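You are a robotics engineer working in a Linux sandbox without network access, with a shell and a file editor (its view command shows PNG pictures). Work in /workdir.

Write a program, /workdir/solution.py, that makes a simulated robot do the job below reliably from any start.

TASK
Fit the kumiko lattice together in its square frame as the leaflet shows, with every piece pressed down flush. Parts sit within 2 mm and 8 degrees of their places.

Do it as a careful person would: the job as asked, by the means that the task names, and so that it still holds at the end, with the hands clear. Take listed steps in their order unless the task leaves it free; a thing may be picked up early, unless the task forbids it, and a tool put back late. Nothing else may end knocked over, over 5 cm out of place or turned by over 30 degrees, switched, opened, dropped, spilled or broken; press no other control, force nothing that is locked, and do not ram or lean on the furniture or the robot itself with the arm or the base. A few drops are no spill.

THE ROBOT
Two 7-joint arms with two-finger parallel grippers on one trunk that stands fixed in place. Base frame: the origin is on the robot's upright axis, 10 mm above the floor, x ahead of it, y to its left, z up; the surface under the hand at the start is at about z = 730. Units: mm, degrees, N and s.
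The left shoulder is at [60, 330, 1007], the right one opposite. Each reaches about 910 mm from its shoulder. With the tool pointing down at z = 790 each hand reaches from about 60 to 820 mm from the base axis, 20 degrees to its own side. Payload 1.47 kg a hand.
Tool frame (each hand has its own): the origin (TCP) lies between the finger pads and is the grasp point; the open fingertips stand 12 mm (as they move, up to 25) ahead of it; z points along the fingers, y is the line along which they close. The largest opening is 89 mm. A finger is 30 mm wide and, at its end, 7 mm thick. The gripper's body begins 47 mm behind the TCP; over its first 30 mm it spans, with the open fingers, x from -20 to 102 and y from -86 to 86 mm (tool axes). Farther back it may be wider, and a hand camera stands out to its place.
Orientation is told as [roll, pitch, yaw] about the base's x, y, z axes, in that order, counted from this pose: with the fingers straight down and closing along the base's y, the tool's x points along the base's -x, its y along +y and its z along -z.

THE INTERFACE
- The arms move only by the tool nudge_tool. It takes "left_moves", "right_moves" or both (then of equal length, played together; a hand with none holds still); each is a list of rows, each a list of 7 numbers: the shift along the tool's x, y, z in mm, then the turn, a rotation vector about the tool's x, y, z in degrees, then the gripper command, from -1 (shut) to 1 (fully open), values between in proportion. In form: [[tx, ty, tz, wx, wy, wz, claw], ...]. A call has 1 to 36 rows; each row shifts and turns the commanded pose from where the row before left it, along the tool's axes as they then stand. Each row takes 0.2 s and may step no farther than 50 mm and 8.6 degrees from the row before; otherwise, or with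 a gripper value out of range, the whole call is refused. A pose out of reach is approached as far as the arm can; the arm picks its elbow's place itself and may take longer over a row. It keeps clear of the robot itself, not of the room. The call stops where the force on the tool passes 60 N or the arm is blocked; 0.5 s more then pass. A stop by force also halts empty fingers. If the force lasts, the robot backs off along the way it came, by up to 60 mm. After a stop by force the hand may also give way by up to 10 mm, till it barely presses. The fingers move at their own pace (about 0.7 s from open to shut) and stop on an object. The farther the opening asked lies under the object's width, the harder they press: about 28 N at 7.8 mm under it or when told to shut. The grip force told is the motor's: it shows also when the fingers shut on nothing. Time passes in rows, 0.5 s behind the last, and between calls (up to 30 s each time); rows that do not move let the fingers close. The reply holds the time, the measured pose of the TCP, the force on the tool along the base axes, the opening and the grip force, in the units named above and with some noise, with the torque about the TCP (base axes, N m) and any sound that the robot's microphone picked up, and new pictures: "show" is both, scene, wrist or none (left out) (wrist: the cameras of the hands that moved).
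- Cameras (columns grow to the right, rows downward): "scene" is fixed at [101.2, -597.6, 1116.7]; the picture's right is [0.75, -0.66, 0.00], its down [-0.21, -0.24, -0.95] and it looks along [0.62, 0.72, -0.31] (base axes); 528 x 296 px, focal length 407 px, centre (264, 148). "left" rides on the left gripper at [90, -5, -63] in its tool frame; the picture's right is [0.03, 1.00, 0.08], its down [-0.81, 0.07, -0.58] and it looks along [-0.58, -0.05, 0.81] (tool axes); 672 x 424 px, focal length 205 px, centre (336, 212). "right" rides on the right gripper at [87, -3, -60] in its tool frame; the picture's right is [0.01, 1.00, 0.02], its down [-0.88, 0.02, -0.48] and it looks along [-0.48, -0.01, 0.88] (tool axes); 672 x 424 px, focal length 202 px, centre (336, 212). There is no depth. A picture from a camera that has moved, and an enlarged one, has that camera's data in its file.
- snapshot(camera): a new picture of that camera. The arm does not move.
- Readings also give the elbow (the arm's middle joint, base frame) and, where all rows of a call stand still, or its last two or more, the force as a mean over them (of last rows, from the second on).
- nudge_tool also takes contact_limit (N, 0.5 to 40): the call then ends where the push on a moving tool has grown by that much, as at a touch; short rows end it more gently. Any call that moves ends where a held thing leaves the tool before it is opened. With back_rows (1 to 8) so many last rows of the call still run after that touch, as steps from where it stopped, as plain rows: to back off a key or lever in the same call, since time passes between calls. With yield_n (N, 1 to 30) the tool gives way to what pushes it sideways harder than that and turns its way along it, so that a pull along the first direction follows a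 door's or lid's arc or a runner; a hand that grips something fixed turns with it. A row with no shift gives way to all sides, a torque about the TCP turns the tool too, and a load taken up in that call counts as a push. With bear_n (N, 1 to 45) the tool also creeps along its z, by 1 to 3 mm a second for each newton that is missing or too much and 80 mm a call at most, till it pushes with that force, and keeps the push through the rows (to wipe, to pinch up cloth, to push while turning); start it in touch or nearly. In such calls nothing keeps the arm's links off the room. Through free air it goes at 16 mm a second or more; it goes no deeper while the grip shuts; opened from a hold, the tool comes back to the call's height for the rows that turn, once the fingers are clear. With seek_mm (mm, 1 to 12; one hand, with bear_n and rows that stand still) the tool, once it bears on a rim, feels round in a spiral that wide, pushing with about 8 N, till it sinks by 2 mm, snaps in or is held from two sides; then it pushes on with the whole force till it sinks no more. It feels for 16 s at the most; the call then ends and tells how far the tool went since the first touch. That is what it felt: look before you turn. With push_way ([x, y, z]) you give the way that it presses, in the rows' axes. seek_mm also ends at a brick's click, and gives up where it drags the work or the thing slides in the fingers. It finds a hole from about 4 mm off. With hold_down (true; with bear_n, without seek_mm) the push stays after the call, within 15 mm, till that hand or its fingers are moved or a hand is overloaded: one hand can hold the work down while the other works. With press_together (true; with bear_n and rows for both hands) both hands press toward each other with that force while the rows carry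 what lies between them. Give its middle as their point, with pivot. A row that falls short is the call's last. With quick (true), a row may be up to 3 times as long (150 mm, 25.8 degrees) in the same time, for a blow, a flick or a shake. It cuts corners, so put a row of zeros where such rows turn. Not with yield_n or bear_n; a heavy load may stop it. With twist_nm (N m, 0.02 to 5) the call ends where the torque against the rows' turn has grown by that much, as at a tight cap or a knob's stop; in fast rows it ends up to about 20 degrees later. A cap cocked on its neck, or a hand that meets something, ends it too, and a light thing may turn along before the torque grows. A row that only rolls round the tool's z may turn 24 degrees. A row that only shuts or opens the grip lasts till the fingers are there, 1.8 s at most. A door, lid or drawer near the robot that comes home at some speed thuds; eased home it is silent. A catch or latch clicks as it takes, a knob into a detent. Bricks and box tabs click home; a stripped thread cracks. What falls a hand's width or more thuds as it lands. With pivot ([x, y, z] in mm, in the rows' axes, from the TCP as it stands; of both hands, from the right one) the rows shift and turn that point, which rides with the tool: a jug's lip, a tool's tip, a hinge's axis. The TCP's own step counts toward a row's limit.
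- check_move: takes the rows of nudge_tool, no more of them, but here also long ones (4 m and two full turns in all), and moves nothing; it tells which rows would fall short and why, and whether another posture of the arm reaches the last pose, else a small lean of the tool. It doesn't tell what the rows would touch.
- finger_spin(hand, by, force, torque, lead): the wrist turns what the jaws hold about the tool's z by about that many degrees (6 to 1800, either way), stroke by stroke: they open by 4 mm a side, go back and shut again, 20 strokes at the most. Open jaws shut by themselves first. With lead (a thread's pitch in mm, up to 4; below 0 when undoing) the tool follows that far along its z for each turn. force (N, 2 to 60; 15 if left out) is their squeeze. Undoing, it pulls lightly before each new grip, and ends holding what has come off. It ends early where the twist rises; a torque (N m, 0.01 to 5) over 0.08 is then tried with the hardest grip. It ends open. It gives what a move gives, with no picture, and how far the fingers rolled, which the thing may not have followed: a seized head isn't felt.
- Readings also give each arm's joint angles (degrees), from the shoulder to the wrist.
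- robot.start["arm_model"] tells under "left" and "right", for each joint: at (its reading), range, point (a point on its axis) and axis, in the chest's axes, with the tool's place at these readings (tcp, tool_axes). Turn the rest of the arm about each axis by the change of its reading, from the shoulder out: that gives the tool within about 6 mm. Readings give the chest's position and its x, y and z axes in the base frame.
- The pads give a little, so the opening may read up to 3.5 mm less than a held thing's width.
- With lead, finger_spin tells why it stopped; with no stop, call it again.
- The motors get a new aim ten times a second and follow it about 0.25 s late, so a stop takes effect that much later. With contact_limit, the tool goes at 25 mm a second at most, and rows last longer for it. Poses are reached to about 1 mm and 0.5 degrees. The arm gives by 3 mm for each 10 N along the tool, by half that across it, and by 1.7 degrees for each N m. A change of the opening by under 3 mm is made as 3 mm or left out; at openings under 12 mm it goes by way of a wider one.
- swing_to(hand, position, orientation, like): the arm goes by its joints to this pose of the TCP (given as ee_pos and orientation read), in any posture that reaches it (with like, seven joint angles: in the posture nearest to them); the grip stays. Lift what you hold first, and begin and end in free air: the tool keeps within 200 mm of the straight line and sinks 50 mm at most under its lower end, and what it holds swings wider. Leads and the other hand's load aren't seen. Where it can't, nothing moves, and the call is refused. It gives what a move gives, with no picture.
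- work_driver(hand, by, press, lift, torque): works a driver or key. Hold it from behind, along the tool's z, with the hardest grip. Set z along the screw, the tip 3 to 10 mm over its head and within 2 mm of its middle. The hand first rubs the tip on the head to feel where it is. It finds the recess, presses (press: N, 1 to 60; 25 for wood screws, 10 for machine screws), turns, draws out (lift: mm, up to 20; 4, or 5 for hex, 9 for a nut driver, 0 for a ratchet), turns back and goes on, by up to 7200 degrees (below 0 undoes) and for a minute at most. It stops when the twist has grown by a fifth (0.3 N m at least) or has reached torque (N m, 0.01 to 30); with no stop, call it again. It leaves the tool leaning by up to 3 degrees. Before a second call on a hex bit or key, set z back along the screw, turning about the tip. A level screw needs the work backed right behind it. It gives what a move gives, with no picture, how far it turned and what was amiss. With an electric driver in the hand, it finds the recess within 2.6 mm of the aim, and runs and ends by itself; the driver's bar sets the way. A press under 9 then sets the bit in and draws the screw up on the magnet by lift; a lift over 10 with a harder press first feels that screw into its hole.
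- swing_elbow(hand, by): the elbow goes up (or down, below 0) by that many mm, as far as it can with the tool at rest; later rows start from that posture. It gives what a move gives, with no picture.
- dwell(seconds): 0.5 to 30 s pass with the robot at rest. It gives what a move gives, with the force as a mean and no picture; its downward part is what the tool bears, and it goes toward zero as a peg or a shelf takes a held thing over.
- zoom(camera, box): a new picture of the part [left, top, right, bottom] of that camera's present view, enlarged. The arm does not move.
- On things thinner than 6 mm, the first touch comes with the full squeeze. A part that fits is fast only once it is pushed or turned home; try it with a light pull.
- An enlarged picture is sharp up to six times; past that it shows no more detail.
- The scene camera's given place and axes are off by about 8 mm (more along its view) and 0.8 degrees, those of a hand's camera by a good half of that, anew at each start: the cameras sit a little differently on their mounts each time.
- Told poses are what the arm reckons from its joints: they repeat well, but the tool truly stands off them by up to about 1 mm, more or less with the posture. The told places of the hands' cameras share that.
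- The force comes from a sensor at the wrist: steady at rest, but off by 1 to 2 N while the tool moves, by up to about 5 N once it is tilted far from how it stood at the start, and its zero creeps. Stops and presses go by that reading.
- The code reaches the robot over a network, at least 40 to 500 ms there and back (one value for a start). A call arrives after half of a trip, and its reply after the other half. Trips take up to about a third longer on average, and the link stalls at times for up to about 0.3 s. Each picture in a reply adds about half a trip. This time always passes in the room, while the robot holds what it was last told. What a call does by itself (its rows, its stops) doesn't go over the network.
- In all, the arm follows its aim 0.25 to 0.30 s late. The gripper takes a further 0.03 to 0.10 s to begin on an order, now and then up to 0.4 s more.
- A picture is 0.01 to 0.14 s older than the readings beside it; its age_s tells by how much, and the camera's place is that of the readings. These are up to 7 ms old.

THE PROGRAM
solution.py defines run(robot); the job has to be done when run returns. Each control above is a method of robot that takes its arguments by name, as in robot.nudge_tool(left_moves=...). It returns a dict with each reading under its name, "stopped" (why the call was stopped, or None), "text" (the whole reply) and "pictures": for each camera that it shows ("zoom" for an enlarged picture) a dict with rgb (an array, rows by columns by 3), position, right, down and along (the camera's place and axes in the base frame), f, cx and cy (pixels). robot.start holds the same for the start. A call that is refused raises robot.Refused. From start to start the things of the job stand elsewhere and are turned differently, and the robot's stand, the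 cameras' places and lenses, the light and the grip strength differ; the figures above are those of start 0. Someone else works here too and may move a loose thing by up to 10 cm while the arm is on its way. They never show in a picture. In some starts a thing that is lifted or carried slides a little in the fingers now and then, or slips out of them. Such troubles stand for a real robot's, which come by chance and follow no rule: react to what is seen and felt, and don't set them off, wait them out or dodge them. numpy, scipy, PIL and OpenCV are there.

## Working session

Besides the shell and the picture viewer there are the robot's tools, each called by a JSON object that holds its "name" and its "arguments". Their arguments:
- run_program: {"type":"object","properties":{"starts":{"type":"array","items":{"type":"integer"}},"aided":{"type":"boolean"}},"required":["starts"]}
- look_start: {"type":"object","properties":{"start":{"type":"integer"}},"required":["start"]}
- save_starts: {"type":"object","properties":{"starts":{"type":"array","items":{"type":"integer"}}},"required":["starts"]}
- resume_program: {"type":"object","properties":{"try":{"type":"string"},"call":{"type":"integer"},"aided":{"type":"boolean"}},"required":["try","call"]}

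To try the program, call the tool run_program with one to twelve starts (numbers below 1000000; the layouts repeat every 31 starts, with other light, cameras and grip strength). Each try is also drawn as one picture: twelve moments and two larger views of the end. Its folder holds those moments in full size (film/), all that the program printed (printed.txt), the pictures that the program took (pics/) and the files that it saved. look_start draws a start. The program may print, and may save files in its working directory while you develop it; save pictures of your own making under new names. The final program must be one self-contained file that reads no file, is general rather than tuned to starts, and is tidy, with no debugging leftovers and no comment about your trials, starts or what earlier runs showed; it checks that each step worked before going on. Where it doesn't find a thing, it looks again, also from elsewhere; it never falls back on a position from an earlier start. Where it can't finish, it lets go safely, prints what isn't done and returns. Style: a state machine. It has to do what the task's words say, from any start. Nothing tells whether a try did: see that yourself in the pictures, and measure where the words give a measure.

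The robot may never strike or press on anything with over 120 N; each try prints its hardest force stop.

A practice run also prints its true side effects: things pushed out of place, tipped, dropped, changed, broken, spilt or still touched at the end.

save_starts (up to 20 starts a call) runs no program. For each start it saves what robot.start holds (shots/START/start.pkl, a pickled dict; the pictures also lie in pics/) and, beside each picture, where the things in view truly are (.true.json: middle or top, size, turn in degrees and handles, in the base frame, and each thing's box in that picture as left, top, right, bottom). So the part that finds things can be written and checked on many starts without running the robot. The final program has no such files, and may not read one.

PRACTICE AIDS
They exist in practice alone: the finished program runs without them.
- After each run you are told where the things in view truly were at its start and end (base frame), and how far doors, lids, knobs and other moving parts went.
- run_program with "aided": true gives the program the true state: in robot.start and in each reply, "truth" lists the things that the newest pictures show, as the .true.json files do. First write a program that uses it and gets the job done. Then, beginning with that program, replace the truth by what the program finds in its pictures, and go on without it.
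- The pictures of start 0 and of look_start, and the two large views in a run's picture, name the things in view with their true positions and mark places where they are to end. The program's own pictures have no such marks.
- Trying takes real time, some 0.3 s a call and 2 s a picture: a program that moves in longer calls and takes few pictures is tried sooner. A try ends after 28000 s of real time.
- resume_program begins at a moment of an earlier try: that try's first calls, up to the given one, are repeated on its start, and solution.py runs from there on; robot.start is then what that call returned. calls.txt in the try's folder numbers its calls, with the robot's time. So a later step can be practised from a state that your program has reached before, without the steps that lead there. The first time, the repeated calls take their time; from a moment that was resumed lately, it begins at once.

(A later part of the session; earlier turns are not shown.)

{"name": "run_program", "arguments": {"starts": [19,20,21,22,23,24]}}

```text
start 19: the program ran to its end; ended at 1170 s after 536 calls; force stops 0; side effects: none; picture: runs/029_start19/film.png
truly, at the start (base frame, mm): lattice frame middle [673.0, -2.0, 757.0], turned -91.0 degrees; long bar middle [691.0, 146.0, 752.0], turned 2.0 degrees; long bar middle [680.0, 175.0, 752.0], turned 0.0 degrees; long bar middle [685.0, 187.0, 752.0], turned 179.0 degrees; long bar middle [668.0, 259.0, 752.0], turned 180.0 degrees; cross piece middle [719.0, -152.0, 752.0], turned -8.0 degrees; cross piece middle [728.0, -199.0, 752.0], turned -2.0 degrees; cross piece middle [715.0, -243.0, 752.0], turned -167.0 degrees; cross piece middle [635.0, -321.0, 752.0], turned 72.0 degrees; cross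 piece middle [605.0, -161.0, 752.0], turned 165.0 degrees; cross piece middle [630.0, -209.0, 752.0], turned 175.0 degrees; cross piece middle [600.0, -236.0, 752.0], turned 167.0 degrees; cross piece middle [600.0, -282.0, 752.0], turned -166.0 degrees; green diamond middle [502.0, 334.0, 749.0], turned -95.0 degrees; green diamond middle [636.0, 304.0, 752.0], turned 103.0 degrees; green diamond middle [739.0, 300.0, 752.0], turned 45.0 degrees
truly, at the end (base frame, mm): lattice frame middle [674.0, -2.0, 757.0], turned -91.0 degrees; long bar middle [708.0, -3.0, 763.0], turned -91.0 degrees; long bar middle [639.0, -2.0, 763.0], turned -91.0 degrees; long bar middle [674.0, 32.0, 763.0], turned 179.0 degrees; long bar middle [673.0, -37.0, 763.0], turned 179.0 degrees; cross piece middle [604.0, -71.0, 763.0], turned 45.0 degrees; cross piece middle [606.0, 68.0, 763.0], turned -46.0 degrees; cross piece middle [742.0, -72.0, 763.0], turned 134.0 degrees; cross piece middle [743.0, 66.0, 763.0], turned 45.0 degrees; cross piece middle [743.0, 66.0, 763.0], turned 134.0 degrees; cross piece middle [606.0, 68.0, 763.0], turned -136.0 degrees; cross piece middle [604.0, -71.0, 763.0], turned 134.0 degrees; cross piece middle [742.0, -72.0, 763.0], turned -136.0 degrees; green diamond middle [604.0, -1.0, 763.0], turned -1.0 degrees; green diamond middle [743.0, -3.0, 763.0], turned -1.0 degrees; green diamond middle [675.0, 67.0, 763.0], turned -1.0 degrees
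The lattice is complete.

start 20: the program ran to its end; ended at 964 s after 515 calls; force stops 0; side effects: none; picture: runs/029_start20/film.png
truly, at the start (base frame, mm): lattice frame middle [699.0, -47.0, 766.0], turned -100.0 degrees; long bar middle [700.0, 92.0, 761.0], turned -6.0 degrees; long bar middle [720.0, 120.0, 761.0], turned -3.0 degrees; long bar middle [696.0, 166.0, 761.0], turned 162.0 degrees; long bar middle [711.0, 237.0, 761.0], turned 171.0 degrees; cross piece middle [742.0, -214.0, 761.0], turned 163.0 degrees; cross piece middle [723.0, -250.0, 761.0], turned 175.0 degrees; cross piece middle [720.0, -321.0, 761.0], turned -166.0 degrees; cross piece middle [708.0, -353.0, 761.0], turned 2.0 degrees; cross piece middle [612.0, -186.0, 761.0], turned -177.0 degrees; cross piece middle [598.0, -263.0, 761.0], turned 177.0 degrees; cross piece middle [585.0, -297.0, 761.0], turned 161.0 degrees; cross piece middle [589.0, -338.0, 761.0], turned -178.0 degrees; green diamond middle [511.0, 69.0, 757.0], turned 132.0 degrees; green diamond middle [643.0, 279.0, 761.0], turned -143.0 degrees; green diamond middle [771.0, 279.0, 761.0], turned -36.0 degrees
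truly, at the end (base frame, mm): lattice frame middle [699.0, -47.0, 766.0], turned -100.0 degrees; long bar middle [731.0, -53.0, 772.0], turned 80.0 degrees; long bar middle [667.0, -41.0, 772.0], turned -100.0 degrees; long bar middle [705.0, -15.0, 772.0], turned 170.0 degrees; long bar middle [694.0, -79.0, 772.0], turned 170.0 degrees; cross piece middle [752.0, -122.0, 772.0], turned 125.0 degrees; cross piece middle [774.0, 6.0, 772.0], turned -145.0 degrees; cross piece middle [646.0, 28.0, 772.0], turned 125.0 degrees; cross piece middle [624.0, -100.0, 772.0], turned 35.0 degrees; cross piece middle [774.0, 6.0, 772.0], turned 125.0 degrees; cross piece middle [646.0, 28.0, 772.0], turned -145.0 degrees; cross piece middle [624.0, -100.0, 772.0], turned -54.0 degrees; cross piece middle [752.0, -122.0, 772.0], turned -145.0 degrees; green diamond middle [635.0, -36.0, 772.0], turned 80.0 degrees; green diamond middle [710.0, 17.0, 772.0], turned 170.0 degrees; green diamond middle [763.0, -58.0, 772.0], turned -100.0 degrees
The lattice is complete.

start 21: the program ran to its end; ended at 2481 s after 1070 calls; force stops 0; side effects: none; picture: runs/029_start21/film.png
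truly, at the start (base frame, mm): lattice frame middle [624.0, 33.0, 753.0], turned 82.0 degrees; long bar middle [719.0, 161.0, 748.0], turned -179.0 degrees; long bar middle [707.0, 217.0, 748.0], turned -7.0 degrees; long bar middle [722.0, 239.0, 748.0], turned -8.0 degrees; long bar middle [704.0, 292.0, 748.0], turned -20.0 degrees; cross piece middle [713.0, -134.0, 748.0], turned -25.0 degrees; cross piece middle [713.0, -197.0, 748.0], turned 28.0 degrees; cross piece middle [789.0, -225.0, 748.0], turned -97.0 degrees; cross piece middle [742.0, -253.0, 748.0], turned -45.0 degrees; cross piece middle [610.0, -99.0, 748.0], turned 2.0 degrees; cross piece middle [576.0, -159.0, 748.0], turned -166.0 degrees; cross piece middle [597.0, -199.0, 748.0], turned 177.0 degrees; cross piece middle [585.0, -225.0, 748.0], turned -177.0 degrees; green diamond middle [545.0, 238.0, 748.0], turned -15.0 degrees; green diamond middle [684.0, 393.0, 748.0], turned -112.0 degrees; green diamond middle [739.0, 345.0, 748.0], turned 166.0 degrees
truly, at the end (base frame, mm): lattice frame middle [625.0, 33.0, 753.0], turned 82.0 degrees; long bar middle [656.0, 28.0, 758.0], turned -98.0 degrees; long bar middle [594.0, 37.0, 758.0], turned -98.0 degrees; long bar middle [629.0, 64.0, 758.0], turned -8.0 degrees; long bar middle [620.0, 2.0, 758.0], turned -8.0 degrees; cross piece middle [554.0, -19.0, 758.0], turned 37.0 degrees; cross piece middle [677.0, -37.0, 758.0], turned -53.0 degrees; cross piece middle [573.0, 104.0, 758.0], turned -54.0 degrees; cross piece middle [696.0, 85.0, 758.0], turned 36.0 degrees; cross piece middle [554.0, -19.0, 758.0], turned 127.0 degrees; cross piece middle [695.0, 85.0, 758.0], turned 127.0 degrees; cross piece middle [573.0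, 104.0, 758.0], turned -143.0 degrees; cross piece middle [677.0, -37.0, 758.0], turned -143.0 degrees; green diamond middle [686.0, 24.0, 758.0], turned 82.0 degrees; green diamond middle [563.0, 42.0, 758.0], turned -8.0 degrees; green diamond middle [634.0, 94.0, 758.0], turned 82.0 degrees
Setback in approach: the piece is not where it was
Setback in carry: the piece slipped out of the fingers
Setback in relay: the piece slipped out of the fingers
Setback in line_up: letting the piece in did not succeed
Setback in choose: no piece for the right diamond is to be seen
Setback in choose: no piece for the right diamond is to be seen
Setback in choose: no piece for the right diamond is to be seen
Setback in choose: no piece for the right diamond is to be seen
Setback in choose: no piece for the right diamond is to be seen
Setback in choose: no piece for the right diamond is to be seen
Setback in choose: no piece for the right diamond is to be seen
Not done: right diamond, ring.

start 22: the program ran to its end; ended at 964 s after 525 calls; force stops 0; side effects: none; picture: runs/029_start22/film.png
truly, at the start (base frame, mm): lattice frame middle [687.0, 13.0, 767.0], turned -100.0 degrees; long bar middle [691.0, 168.0, 762.0], turned -10.0 degrees; long bar middle [715.0, 203.0, 762.0], turned -1.0 degrees; long bar middle [703.0, 249.0, 762.0], turned 3.0 degrees; long bar middle [713.0, 284.0, 762.0], turned -171.0 degrees; cross piece middle [747.0, -149.0, 762.0], turned 12.0 degrees; cross piece middle [727.0, -183.0, 762.0], turned 10.0 degrees; cross piece middle [776.0, -317.0, 762.0], turned 124.0 degrees; cross piece middle [821.0, -244.0, 762.0], turned -48.0 degrees; cross piece middle [617.0, -153.0, 762.0], turned -12.0 degrees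; cross piece middle [600.0, -174.0, 762.0], turned -11.0 degrees; cross piece middle [623.0, -229.0, 762.0], turned -164.0 degrees; cross piece middle [619.0, -264.0, 762.0], turned 39.0 degrees; green diamond middle [509.0, 254.0, 754.0], turned 81.0 degrees; green diamond middle [673.0, 336.0, 762.0], turned -121.0 degrees; green diamond middle [771.0, 341.0, 762.0], turned -28.0 degrees
truly, at the end (base frame, mm): lattice frame middle [688.0, 13.0, 767.0], turned -100.0 degrees; long bar middle [656.0, 18.0, 772.0], turned 80.0 degrees; long bar middle [719.0, 8.0, 772.0], turned -100.0 degrees; long bar middle [682.0, -18.0, 772.0], turned -10.0 degrees; long bar middle [693.0, 44.0, 772.0], turned 171.0 degrees; cross piece middle [739.0, -60.0, 772.0], turned -55.0 degrees; cross piece middle [637.0, 85.0, 772.0], turned -56.0 degrees; cross piece middle [760.0, 64.0, 772.0], turned -145.0 degrees; cross piece middle [615.0, -39.0, 772.0], turned 36.0 degrees; cross piece middle [616.0, -39.0, 772.0], turned 125.0 degrees; cross piece middle [637.0, 85.0, 772.0], turned 36.0 degrees; cross piece middle [739.0, -60.0, 772.0], turned -145.0 degrees; cross piece middle [759.0, 64.0, 772.0], turned 125.0 degrees; green diamond middle [625.0, 23.0, 772.0], turned 81.0 degrees; green diamond middle [749.0, 2.0, 772.0], turned 170.0 degrees; green diamond middle [698.0, 75.0, 772.0], turned -101.0 degrees
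The lattice is complete.

start 23: the program ran to its end; ended at 999 s after 529 calls; force stops 0; side effects: none; picture: runs/029_start23/film.png
truly, at the start (base frame, mm): lattice frame middle [639.0, -4.0, 759.0], turned 92.0 degrees; long bar middle [716.0, 147.0, 753.0], turned -3.0 degrees; long bar middle [731.0, 189.0, 753.0], turned -4.0 degrees; long bar middle [732.0, 229.0, 753.0], turned 4.0 degrees; long bar middle [725.0, 272.0, 753.0], turned -2.0 degrees; cross piece middle [748.0, -150.0, 753.0], turned -11.0 degrees; cross piece middle [768.0, -183.0, 753.0], turned 4.0 degrees; cross piece middle [742.0, -258.0, 753.0], turned 168.0 degrees; cross piece middle [788.0, -286.0, 753.0], turned 20.0 degrees; cross piece middle [634.0, -154.0, 753.0], turned 8.0 degrees; cross piece middle [617.0, -196.0, 753.0], turned -2.0 degrees; cross piece middle [638.0, -229.0, 753.0], turned -161.0 degrees; cross piece middle [634.0, -284.0, 753.0], turned 47.0 degrees; green diamond middle [432.0, 142.0, 745.0], turned 156.0 degrees; green diamond middle [667.0, 323.0, 753.0], turned -4.0 degrees; green diamond middle [761.0, 332.0, 753.0], turned -130.0 degrees
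truly, at the end (base frame, mm): lattice frame middle [640.0, -4.0, 759.0], turned 92.0 degrees; long bar middle [604.0, -5.0, 765.0], turned -88.0 degrees; long bar middle [676.0, -3.0, 765.0], turned 92.0 degrees; long bar middle [639.0, 32.0, 765.0], turned 2.0 degrees; long bar middle [641.0, -40.0, 765.0], turned 2.0 degrees; cross piece middle [567.0, 65.0, 765.0], turned -44.0 degrees; cross piece middle [570.0, -78.0, 765.0], turned 46.0 degrees; cross piece middle [709.0, 69.0, 765.0], turned -133.0 degrees; cross piece middle [713.0, -73.0, 765.0], turned -43.0 degrees; cross piece middle [570.0, -78.0, 765.0], turned -44.0 degrees; cross piece middle [708.0, 69.0, 765.0], turned -44.0 degrees; cross piece middle [713.0, -73.0, 765.0], turned -133.0 degrees; cross piece middle [566.0, 65.0, 765.0], turned 47.0 degrees; green diamond middle [711.0, -2.0, 765.0], turned -178.0 degrees; green diamond middle [568.0, -6.0, 765.0], turned 2.0 degrees; green diamond middle [637.0, 67.0, 765.0], turned -88.0 degrees
Setback in approach: the piece is not where it was
The lattice is complete.

start 24: the program ran to its end; ended at 996 s after 534 calls; force stops 0; side effects: none; picture: runs/029_start24/film.png
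truly, at the start (base frame, mm): lattice frame middle [669.0, -170.0, 766.0], turned -101.0 degrees; long bar middle [694.0, -24.0, 760.0], turned -7.0 degrees; long bar middle [699.0, 13.0, 760.0], turned -7.0 degrees; long bar middle [688.0, 55.0, 760.0], turned -5.0 degrees; long bar middle [701.0, 79.0, 760.0], turned 173.0 degrees; cross piece middle [721.0, -337.0, 760.0], turned -25.0 degrees; cross piece middle [694.0, -367.0, 760.0], turned 134.0 degrees; cross piece middle [728.0, -538.0, 759.0], turned -99.0 degrees; cross piece middle [782.0, -430.0, 760.0], turned -108.0 degrees; cross piece middle [610.0, -304.0, 760.0], turned -2.0 degrees; cross piece middle [579.0, -345.0, 760.0], turned 1.0 degrees; cross piece middle [610.0, -374.0, 760.0], turned 6.0 degrees; cross piece middle [572.0, -405.0, 760.0], turned 154.0 degrees; green diamond middle [532.0, 193.0, 756.0], turned -67.0 degrees; green diamond middle [681.0, 131.0, 760.0], turned -95.0 degrees; green diamond middle [758.0, 169.0, 760.0], turned 123.0 degrees
truly, at the end (base frame, mm): lattice frame middle [669.0, -170.0, 766.0], turned -101.0 degrees; long bar middle [634.0, -163.0, 772.0], turned 79.0 degrees; long bar middle [704.0, -177.0, 772.0], turned 79.0 degrees; long bar middle [676.0, -135.0, 772.0], turned -11.0 degrees; long bar middle [662.0, -204.0, 772.0], turned 169.0 degrees; cross piece middle [724.0, -252.0, 772.0], turned -56.0 degrees; cross piece middle [751.0, -115.0, 772.0], turned -146.0 degrees; cross piece middle [614.0, -88.0, 772.0], turned 124.0 degrees; cross piece middle [587.0, -225.0, 772.0], turned 34.0 degrees; cross piece middle [587.0, -225.0, 772.0], turned -57.0 degrees; cross piece middle [751.0, -115.0, 772.0], turned -56.0 degrees; cross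 piece middle [724.0, -252.0, 772.0], turned 34.0 degrees; cross piece middle [614.0, -88.0, 772.0], turned -147.0 degrees; green diamond middle [738.0, -183.0, 772.0], turned -11.0 degrees; green diamond middle [600.0, -156.0, 772.0], turned 169.0 degrees; green diamond middle [683.0, -101.0, 772.0], turned 80.0 degrees
Setback in carry: the piece slipped out of the fingers
The lattice is complete.
```

```bash
cd /workdir && ls && ls runs | tail -20 && wc -l src/*.py solution.py && md5sum solution.py
```

```text
__pycache__
build.sh
dev
final.sh
pics
runs
shots
solution.py
src
start0
tools
view
023_start253
024_start253
025_start43
025_start44
025_start45
025_start46
025_start47
025_start48
026_start43
026_start45
026_start46
026_start47
027_start45
028_start18
029_start19
029_start20
029_start21
029_start22
029_start23
029_start24
   231 src/a_geometry.py
   195 src/b_vision.py
   317 src/c_survey.py
   215 src/d_arm.py
   311 src/e_plan.py
   493 src/f_job.py
  1762 solution.py
  3524 total
e62b8c47f50f8c957a67750ab700a772  solution.py
```

View /workdir/runs/029_start21/film.png

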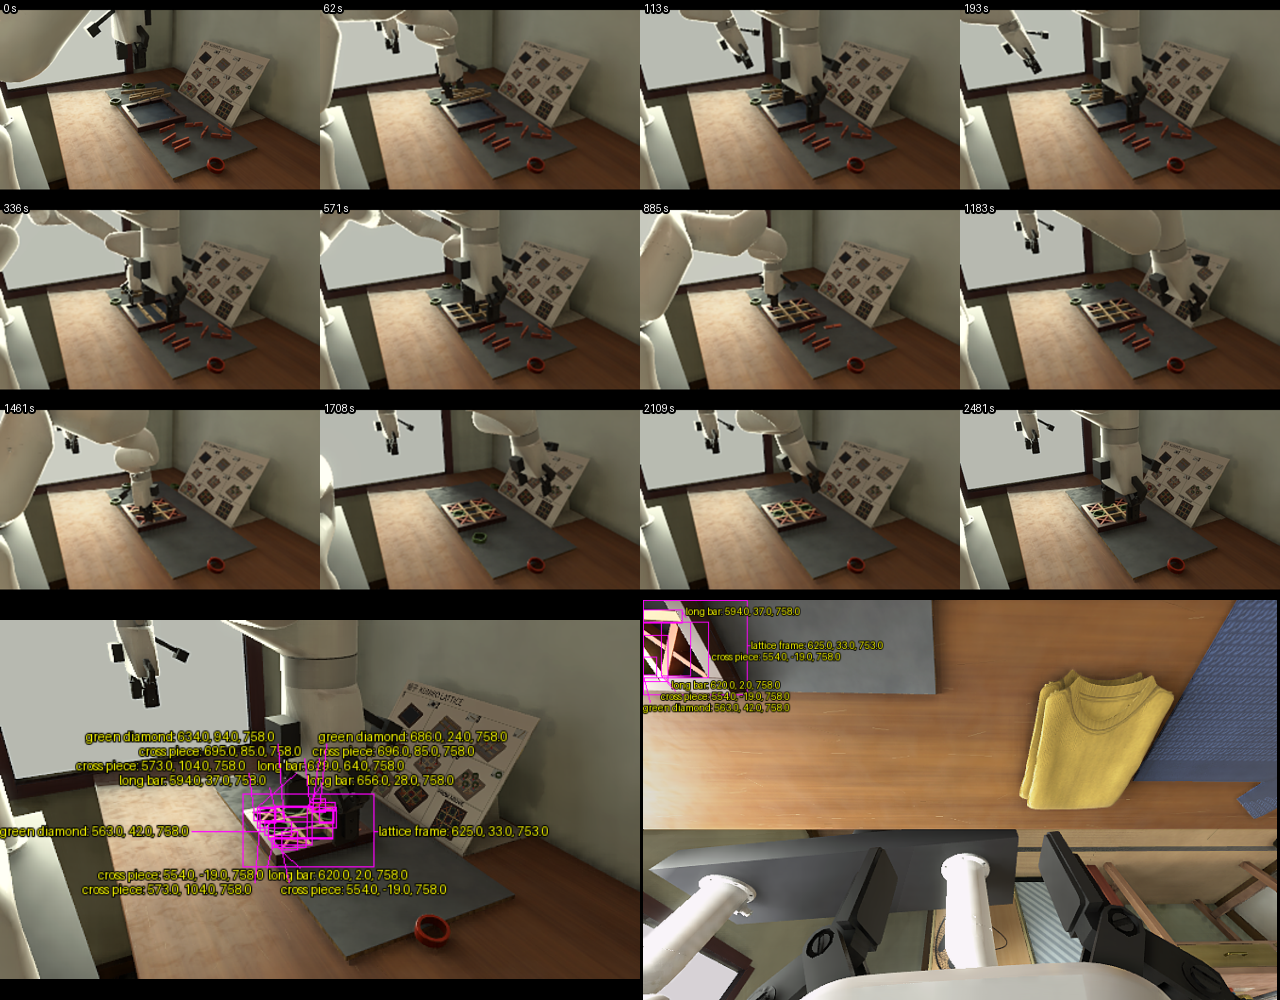

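```bash
cd /workdir && cat src/f_job.py
```

```text
# ----------------------------------------------------------------- the job

# About how high the frame's top is, till it has been measured.
USUAL_TOP = 775.0
# Where the left hand looks for the frame, till it sees it.
FIRST_LOOKS = [(580, 80, 1000), (520, -40, 1000), (560, 220, 1000)]
# Hand poses (offset from the frame's top, yaw, lean) from which the left camera is calibrated; the right mirrors them.
CALIBRATION_POSES = [((-75, 0, 55), 0, 25), ((-40, 60, 90), -85, 0), ((-80, 0, 100), 55, 10), ((-60, 20, 100), -25, 45)]
# Rounds of spots, from the frame's middle, that the left camera surveys; the right mirrors them.
SURVEY_ROUNDS = [[(-90, 110), (90, 110), (90, 320), (-90, 320)],
                 [(0, 50), (0, 220), (0, 430), (-210, 360), (-210, 120)]]
# How far apart, along a strip, two hands hold it.
HAND_SPACING = 48.0
# A piece that is felt to stand less than this many mm proud is flush.
FLUSH = 1.5
SETBACKS_PER_PIECE = 6


class Job:
    """The state machine: each state is a method that returns the next state.

    unfold > calibrate > gauge > survey > choose > ... > review > finish, and from choose, by way of begin:
      approach > grasp > carry > line_up > let_in > release > press > inspect   seats a piece,
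      approach > grasp > nudge or relay > set_down                              moves it for a better grasp,
      approach > grasp > hand_over                                              rights a strip that has toppled,
      shove > survey                                                            frees one that is hemmed in.
    Trouble in any state leads to recover; what is held is then set down, and a new survey follows.
    Too much trouble over one piece leads to finish.
    """

    def __init__(self, robot):
        self.robot = robot
        self.arms = [Arm(robot, "left"), Arm(robot, "right")]
        self.kit, self.frame, self.mat, self.loose = Kit(USUAL_UNIT), None, None, []
        self.sightings, self.home, self.surveyed = [], None, False
        self.todo, self.done = leaflet_places(USUAL_UNIT), []
        # The work in hand: which arm has which piece by which grasp, and the pose that it is to bring it to.
        self.arm, self.piece, self.hold, self.target = self.arms[0], None, None, None
        self.place = self.plan = None
        self.tries, self.failed, self.setbacks, self.reviews = Counter(), [], 0, 0

    def run(self):
        state = self.unfold
        while state:
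            try:
                state = state()
            except (Trouble, self.robot.Refused, ValueError, cv2.error) as trouble:
                print(f"Setback in {state.__name__}: {trouble}")
                if state == self.finish:
                    break
                self.setbacks += 1
                state = self.finish if self.setbacks > SETBACKS_PER_PIECE else self.recover
        if self.todo:
            print(f"Not done: {', '.join(place.name for place in self.todo)}.")
        else:
            print("The lattice is complete.")

    # -- helpers

    def count(self, what, limit):
        """Count a try at something, and give it up after so many."""
        self.tries[what] += 1
        if self.tries[what] > limit:
            raise Trouble(f"{what} did not succeed")

    def other(self, arm):
        return self.arms[1 - self.arms.index(arm)]

    def seated(self, place):
        """The body of a piece that sits in that place."""
        return self.kit.body(place.kind, self.frame.pose @ place.pose, place.stance)

    def rail(self):
        """A point on top of the frame's near rail."""
        return self.frame.pose @ (self.kit.unit * np.array([-(FRAME_IN + FRAME_OUT) / 2, 0, HEIGHT / 2]))

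    def lattice(self):
        return [self.frame, *map(self.seated, self.done)]

    def around(self, piece, reach=60.0):
        """The other bodies within that many mm of the piece."""
        return [body for body in self.lattice() + self.loose
                if body is not piece and gap(body.outline(), piece.outline()) < reach]

    def planner(self):
        return Planner(self.arms, self.mat, self.home, self.lattice(), self.loose, self.failed)

    def open_places(self):
        """The places that the leaflet's present step still has to fill."""
        return [place for place in self.todo if place.step == self.todo[0].step]

    def spare(self, piece):
        """Whether more loose pieces lie as this one does than there are places for."""
        def alike(things):
            return sum((thing.kind, thing.stance) == (piece.kind, piece.stance) for thing in things)
        return alike(self.loose) > alike(self.todo)

    def candidates(self, kind, stance):
        """The loose pieces to deal with next: any that lie on the frame, or else those that can serve as asked."""
        in_the_way = [piece for piece in self.loose if gap(piece.outline(), self.frame.outline()) < -4]
        if in_the_way and self.setbacks < SETBACKS_PER_PIECE / 2:
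            return in_the_way
        return [piece for piece in self.loose if piece.kind == kind and (piece.stance == stance or self.spare(piece))]

    def goal(self, place, like):
        """A piece's pose in that place, the way round that is most like the given pose."""
        goals = [self.frame.pose @ place.pose @ turn(z=spin) for spin in SPINS[place.kind]]
        return min(goals, key=lambda goal: abs(wrap(goal.yaw() - like.yaw())))

    def nearly_seated(self, piece, place):
        """Whether the piece only wants pressing to be in that place."""
        return (abs((self.goal(place, piece.pose).inv() @ piece.pose).six()) < (3, 3, 4, 8, 8, 8)).all()

    def height(self):
        """How far the piece in hand hangs above its target."""
        return (self.target.inv() @ self.arm.pose @ self.hold.hand.inv()).t[2]

    def bring(self, arm, target):
        """Bring a hand and its load to the target, over everything, with the other hand out of the way."""
        self.other(arm).park()
        if not arm.load_width:
            arm.tuck_elbow()
        top = max(body.top() for body in [self.frame, *self.loose]) if self.mat else USUAL_TOP
        hang = max(-(arm.load @ pose.R[2]).min(initial=-29) for pose in (arm.pose, target))
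        arm.travel(target, top + hang + 16, 30.0 if arm.load_width else 45.0)

    def look_at(self, piece):
        view = self.arm.look(piece.pose.t, 320 if piece.shape.high[0] < 60 else 205)
        return self.mat.balance(view, [self.frame])

    def adopt_calibration(self, top=None):
        """Take the kit's size, the frame's pose and the cameras' seats from the sightings; returns their misses."""
        unit, pose, (self.arms[0].mount, self.arms[1].mount), misses = solve_calibration(self.sightings, top)
        self.kit, self.todo = Kit(unit), leaflet_places(unit)
        self.frame, self.home = self.kit.body("frame", pose), pose.t
        return misses

    def fit_lattice(self, views, others, pose, spread=1.5, slop=0.15):
        """Fit the frame and the seated pieces, starting from that pose; returns whether they were seen."""
        before, level = self.frame.pose, self.mat.level + (FRAME_HEIGHT - HEIGHT / 2) * self.kit.unit
        self.frame.pose = shift(*pose.t[:2], level) @ turn(z=before.yaw() + wrap(pose.yaw() - before.yaw(), 90))
        seen = fit(views, self.lattice(), others, (spread, spread, 1.5, 0.2, 0.2, spread / 2), slop=slop) > 0.42
        if not seen:
            self.frame.pose = before
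        return seen

    def take(self, arm, piece, hold):
        """Shut the arm's fingers on the piece; returns whether it is now the piece in hand."""
        taken = arm.take(hold.width, hold.hand.inv() @ piece.shape.vertices)
        if taken:
            self.arm, self.piece, self.hold = arm, piece, hold
        return taken

    def let_go(self):
        """Leave the piece in hand at its target, and draw the fingers off it."""
        self.arm.let_go()
        self.piece.pose = self.target @ turn(z=-self.plan.pick.spin)
        self.arm.rise(self.hold.depth + 4)

    # -- states: getting to know the scene

    def unfold(self):
        """Bring both arms into their usual posture."""
        for arm in self.arms:
            arm.unwind()
            arm.straighten()
        return self.calibrate

    def calibrate(self):
        """Measure the empty frame from many sides, and with it how the cameras sit on the hands."""
        self.sightings = []

        def sight(arm, pose):
            self.bring(arm, arm.drawn_in(pose.shifted(UP * 6 * self.setbacks), 20))
            view = arm.look()
            frame = self.kit.body("frame", spot_frame(view, self.kit.unit, USUAL_TOP + np.arange(-40, 41, 10)))
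            fit([view], [frame], [], (4, 4, 6, 0.7, 0.7, 2))
            if fit([view], [frame], [], (3, 3, 4, 0.7, 0.7, 1.5)) < 0.42:
                return None
            seen = view.pose.inv() @ frame.pose
            self.sightings.append((self.arms.index(arm), view.told, Pose(seen.R, seen.t / self.kit.unit)))
            return frame.pose

        rough = next(filter(None, (sight(self.arms[0], hand_pose(spot, 0, 25)) for spot in FIRST_LOOKS)), None)
        if not rough:
            raise Trouble("the frame is not to be seen")
        for arm, (offset, yaw, lean) in itertools.product(self.arms, CALIBRATION_POSES):
            position = np.r_[rough.t[:2], USUAL_TOP] + np.multiply(offset, (1, arm.side, 1))
            sight(arm, hand_pose(position, yaw * arm.side, lean))
        while min(sum(sighting[0] == hand for sighting in self.sightings) for hand in (0, 1)) >= 3:
            misses = self.adopt_calibration()
            if misses.max() < 1.8:
                return self.gauge
            del self.sightings[misses.argmax()]
        raise Trouble("the pictures of the frame disagree")

    def gauge(self):
        """Feel how high the frame's top is, which the pictures tell least well."""
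        self.arm = max(self.arms, key=lambda arm: arm.slack(shift(*self.rail())))
        self.bring(self.arm, hand_pose(self.rail() + UP * 60))
        proud = self.arm.press(self.rail(), force=5.0)
        if abs(proud) > 6:
            raise Trouble("the frame is not felt where it was seen")
        self.adopt_calibration(self.rail()[2] + proud)
        return self.survey

    def survey(self):
        """Find the mat, the frame and the loose pieces; look from more sides if any are missing."""
        views, centre = [], self.frame.pose.t
        self.arm.park()
        for spots in SURVEY_ROUNDS:
            for arm, (x, y) in itertools.product(reversed(self.arms), spots):
                spot = centre + (x - 8 * self.setbacks, y * arm.side, 0)
                arm.asked_opening = FULL_OPENING
                self.bring(arm, arm.drawn_in(hand_pose(spot + (-60, 0, 220), 0, 20), 20))
                views.append(arm.look(spot - UP * 10, 340))
            if not self.mat:
                self.mat = find_mat(views, self.frame, centre[2] - (FRAME_HEIGHT - HEIGHT / 2) * self.kit.unit)
                for arm in self.arms:
                    arm.obstacles = [self.mat.leaflet]
            near = sorted(views, key=lambda view: norm(view.pose.t - centre))[:4]
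            guesses = itertools.chain([self.frame.pose], (spot_frame(view, self.kit.unit, centre[2:]) for view in near))
            if not any(self.fit_lattice(near, [], guess, 3.0, 0.8) for guess in guesses):
                raise Trouble("the frame is not to be seen")
            known = self.lattice()
            for view in views:
                self.mat.balance(view, known)
            rated = find_pieces(views, self.kit, self.mat, known, map(self.seated, self.open_places()))
            self.loose = best_pieces(rated, known, SURE)
            if not missing(known + self.loose):
                break
        rated += find_strays(views, self.kit, self.mat, known + self.loose)
        self.loose, self.surveyed = best_pieces(rated, known, SEEN), True
        return self.choose

    def choose(self):
        """Decide what to do next: empty the hand, look round, press a piece home, fetch one, or first right it."""
        if not self.todo:
            return self.review
        self.count("getting hold of a piece", 10)
        planner, places = self.planner(), self.open_places()
        if self.arm.load_width:
            self.target = planner.resting_place(self.arm, self.piece, self.hold)
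            return self.relay
        if not self.surveyed:
            return self.survey
        kind, stance = places[0].kind, places[0].stance
        pieces = self.candidates(kind, stance)
        if not pieces:
            raise Trouble(f"no piece for the {places[0].name} is to be seen")
        ready = [piece for piece in pieces if (piece.kind, piece.stance) == (kind, stance)]
        for place, piece in itertools.product(places, ready):
            if self.nearly_seated(piece, place):
                self.loose.remove(piece)
                self.place, self.arm = place, max(self.arms, key=lambda arm: arm.slack(piece.pose))
                return self.press
        for place in places if ready else []:
            self.place, self.plan = place, planner.next_move(ready, self.frame.pose @ place.pose)
            if self.plan:
                return self.begin
        awkward = [piece for piece in pieces if piece not in ready]
        for piece in sorted(awkward, key=lambda piece: piece.stance != ON_SIDE):
            self.plan = (piece.kind == kind and planner.turning(piece, stance)) or planner.clearing(piece)
            if self.plan:
                return self.begin
        raise Trouble(f"there is no way to take a piece for the {places[0].name}")

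    def begin(self):
        """Start on the plan that was chosen."""
        return self.shove if isinstance(self.plan, Shove) else self.approach

    # -- states: getting hold of a piece

    def shove(self):
        """Slide a strip or the frame along with the shut fingertips."""
        _, body, self.arm, hand, way = self.plan
        self.failed.append(hand)
        self.arm.asked_opening = 0.0
        self.bring(self.arm, hand.shifted(UP * 40))
        if not self.arm.touch(hand.shifted(UP * 30), step=4.0):
            self.arm.touch(hand, 3.0)
        if self.arm.pose.t[2] > hand.t[2] + 3:
            raise Trouble("the fingers landed on something")
        self.arm.touch(hand.shifted(way), 20.0 if body is self.frame else 6.0, 3.0)
        body.pose = body.pose.shifted(direction(way) * ((self.arm.pose.t - hand.t) @ direction(way) - SHOVE_RUN_UP))
        self.arm.move(self.arm.pose.shifted(-2 * direction(way)))
        self.arm.rise(30)
        return self.survey

    def approach(self):
        """Hover over the piece and see exactly how it and its neighbours lie."""
        self.count("grasping", 8)
        _, piece, self.arm, grasp, planned, self.target, _ = self.plan
        self.arm.asked_opening = planned.opening
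        self.bring(self.arm, planned.hand.shifted(piece.pose.R[:, 2] * (grasp.depth + 18)))
        view = self.look_at(piece)
        for neighbour in self.around(piece, 22):
            if neighbour in self.loose:
                refit([view], neighbour, self.around(neighbour))
        rating = refit([view], piece, self.around(piece))
        if rating < SEEN:
            raise Trouble("the piece is not where it was")
        pick = self.planner().pick(self.arm, piece, grasp, planned.spin, least_room=1.5)
        if not pick or pick.cost > planned.cost + 2.5 or norm((planned.hand.inv() @ pick.hand).six()) > 20:
            return self.choose
        self.plan = self.plan._replace(pick=pick)
        return self.grasp

    def grasp(self):
        """Feel down beside the piece and shut the fingers on it."""
        _, piece, arm, grasp, pick, _, then = self.plan
        arm.asked_opening = pick.opening
        up = piece.pose.R[:, 2]
        arm.move(pick.hand.shifted(up * (grasp.depth + 14)))
        if not arm.touch(pick.hand.shifted(up * (grasp.depth + 3)), 3.0, 4.0):
            arm.touch(pick.hand, 3.0)
        short = grasp.hand.inv() @ grasp.middle - arm.pose.inv() @ piece.pose @ turn(z=pick.spin) @ grasp.middle
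        hold = grasp._replace(hand=grasp.hand @ shift(short[0], 0, short[2]))
        blocked = arm.pose.t[2] - pick.hand.t[2] > max(2, grasp.depth / 4)
        if blocked or not self.take(arm, piece, hold):
            self.failed.append(pick.hand)
            arm.rise(grasp.depth + 4)
            return self.choose
        self.loose.remove(piece)
        arm.move(arm.pose.shifted(UP * 8), step=4.0)
        askew = then == "carry" and piece.kind in STRIPS and arm.opening > grasp.width + 0.9
        return self.choose if askew and self.tries["grasping"] < 3 else getattr(self, then)

    def nudge(self):
        """Draw the piece in hand a little aside, just over the mat."""
        self.arm.move((self.target @ self.hold.hand).shifted(UP * 8), step=4.0)
        return self.set_down

    def relay(self):
        """Carry the piece in hand to a free spot."""
        hand = self.target @ self.hold.hand
        self.bring(self.arm, hand.shifted(UP * 26))
        self.arm.touch(hand.shifted(UP * 12), step=4.0)
        return self.set_down

    def set_down(self):
        """Lower the piece in hand till it rests, and let go."""
        if not self.arm.touch((self.target @ self.hold.hand).shifted(-UP * 12)) or self.height() > 11:
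            raise Trouble("the piece did not come to rest")
        self.let_go()
        self.loose.append(self.piece)
        return self.choose

    def hand_over(self):
        """Roll a strip by a quarter turn, by passing it between hands that stand at right angles."""
        giver, taker = self.arm, self.other(self.arm)
        meeting = shift(HANDY[0] - self.hold.middle[0], 0, self.frame.top() + 55)
        self.bring(giver, meeting @ turn(x=-45 * giver.side) @ self.hold.hand)
        stance = handed_stance(self.piece.stance, giver, self.plan.pick.spin)
        strip = self.kit.body(self.piece.kind, giver.pose @ self.hold.hand.inv() @ turn(x=90 * giver.side), stance)
        _, width, height = 2 * strip.shape.high
        middle = np.array([self.hold.middle[0] + HAND_SPACING, 0, 0])
        hold = Grasp(0, shift(middle[0], 0, 2 - height / 2 + fingertip(width)), middle, width, height - 2)
        taker.asked_opening = width + 16
        taker.travel(strip.pose @ hold.hand @ shift(z=90))
        taker.move(strip.pose @ hold.hand @ shift(z=30))
        if taker.touch(strip.pose @ hold.hand, 4.0, 3.0) or not self.take(taker, strip, hold):
            taker.move(taker.pose @ shift(z=90))
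            raise Trouble("the other hand missed the strip")
        giver.let_go()
        giver.move(giver.pose @ shift(z=20), giver.pose @ shift(z=90), step=20.0)
        self.surveyed = False
        return self.choose

    # -- states: seating a piece

    def carry(self):
        """Bring the piece in hand to just over its place."""
        hand, rim = self.target @ self.hold.hand, HEIGHT * self.kit.unit
        self.bring(self.arm, hand.shifted(UP * (rim + 16)))
        self.arm.touch(hand.shifted(UP * (rim + 5)), step=4.0)
        return self.line_up

    def line_up(self):
        """See the lattice, and how the piece sits in the hand, in the same pictures."""
        self.count("letting the piece in", 3)
        arm, piece = self.arm, self.piece
        piece.pose = arm.pose @ self.hold.hand.inv()
        views = [arm.look(), arm.look(piece.pose.t + arm.pose.R[:, 0] * (45 if piece.kind == "bar" else 8), 420)]
        if not self.fit_lattice(views, [piece], self.frame.pose):
            raise Trouble("the frame is not where it was")
        slid, pads = self.kit.body(piece.kind, piece.pose.shifted(-3 * UP), piece.stance), arm.pose @ shift(z=-18)
        firm = fit(views, [piece], self.lattice(), (1.5, 0.5, 1, 0.5, 0.8, 0.4), axes=pads)
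        if fit(views, [slid], self.lattice(), (5, 0.5, 4.5, 0.5, 3, 0.4), axes=pads) > firm + 0.05:
            piece.pose = slid.pose
        self.hold, self.target = self.hold._replace(hand=piece.pose.inv() @ arm.pose), self.goal(self.place, piece.pose)
        return self.let_in

    def let_in(self):
        """Lower the piece by touch; where it lands on an edge, feel round for the way in."""
        arm, rim = self.arm, HEIGHT * self.kit.unit

        def hand(height, offset=Pose()):
            return self.target @ shift(z=height) @ offset @ self.hold.hand

        low = self.planner().release_height(self.piece, hand(0), self.hold.width)
        low = min(self.hold.depth, rim if low is None else low)
        enough = min(low + 3, rim - 3.2)
        if self.height() > rim + 3:
            arm.move(hand(rim + 2), step=1.5)
        arm.touch(hand(low), step=1.5)
        for radius in (1.6, 2.0, 2.5):
            if self.height() > enough:
                arm.bear([hand(self.height(), offset) for offset in feeling_round(self.piece.shape, radius)], 2.5)
        return self.line_up if self.height() > enough else self.release

    def release(self):
        """Let go. A lower bar is first centred in its slots, since its notches guide the upper ones."""
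        if (self.piece.kind, self.piece.stance) == ("bar", NOTCH_UP):
            for _ in range(2):
                self.arm.bear([self.target @ shift(z=self.height()) @ self.hold.hand] * 3, 3.0)
        self.let_go()
        return self.press

    def press(self):
        """Press the piece down and feel that it is flush; in doubt, compare it with the frame's rail."""
        piece = self.seated(self.place)
        opening = 0.0 if piece.kind in STRIPS else 2 * (RING_IN - 1.5) * self.kit.unit
        at_both_ends = piece.kind == "bar" or (piece.kind, piece.stance) == ("cross", NOTCH_UP)
        for share in (-0.55, 0.55) if at_both_ends else (0,):
            point = piece.pose @ (piece.shape.high * (share, 0, 1))
            arm = self.arm = self.arm if self.arm.pressing_pose(point, opening) else self.other(self.arm)
            self.other(arm).park()
            proud = arm.press(point, opening)
            if FLUSH < proud < 5:
                proud = arm.press(point, opening, 20.0) - arm.press(self.rail())
            if proud > FLUSH:
                piece.pose = piece.pose.shifted(UP * max(proud, 5))
                self.loose.append(piece)
                return self.choose
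        return self.inspect

    def inspect(self):
        """See that the piece sits in its place."""
        arm, piece = self.arm, self.seated(self.place)
        arm.asked_opening = FULL_OPENING
        arm.travel(arm.drawn_in(hand_pose(piece.pose.t + UP * 60, arm.pose.yaw(), 15) @ shift(-35)), arm.pose.t[2])
        view = self.look_at(piece)
        self.fit_lattice([view], [piece], self.frame.pose)
        piece, swing = self.seated(self.place), np.degrees(1.5 / piece.shape.high[0])
        rating = fit_piece([view], piece, self.lattice(), (0.5, 0.5, 2, 1, swing, swing / 2), 0.15)
        if rating < SEEN or norm(piece.pose.t - self.seated(self.place).pose.t) > 4:
            raise Trouble(f"the {self.place.name} is not in its place")
        self.todo.remove(self.place)
        self.done.append(self.place)
        self.tries, self.failed, self.setbacks = Counter(), [], 0
        return self.choose

    # -- states: setbacks and the end

    def recover(self):
        """Draw the hands out of the work and bring the arms back into their usual posture."""
        self.tries, self.surveyed = Counter(), False
        self.failed.append(self.arm.pose)
        for arm in (self.arm, self.other(self.arm)):
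            if arm.pose.t[2] < USUAL_TOP + 150 and arm.touch(arm.pose.shifted(UP * 30), 8.0, 3.0) and arm.load_width:
                arm.let_go()
            with contextlib.suppress(Trouble):
                arm.park()
            arm.straighten()
        return self.choose if self.mat else self.calibrate

    def review(self):
        """See that every piece is still in its place."""
        self.reviews += 1
        self.bring(self.arm, self.arm.drawn_in(hand_pose(self.frame.pose.t + (-60, 0, 150), 0, 20), 20))
        view = self.look_at(self.frame)
        self.fit_lattice([view], [], self.frame.pose)
        shares = [colour_share([view], piece, [self.frame]) for piece in map(self.seated, self.done)]
        self.todo = [place for place, share in zip(self.done, shares) if share < 0.25]
        self.todo.sort(key=lambda place: place.step)
        self.done = [place for place in self.done if place not in self.todo]
        return self.survey if self.todo and self.reviews < 3 else self.finish

    def finish(self):
        """Lay down anything that is still held, and take the hands away."""
        for arm in (self.arm, self.other(self.arm)):
            if arm.load_width:
                arm.touch(arm.pose.shifted(UP * (self.mat.level - arm.pose.t[2])), step=4.0)
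                arm.let_go()
                arm.rise(20)
            arm.park()


def run(robot):
    Job(robot).run()
```

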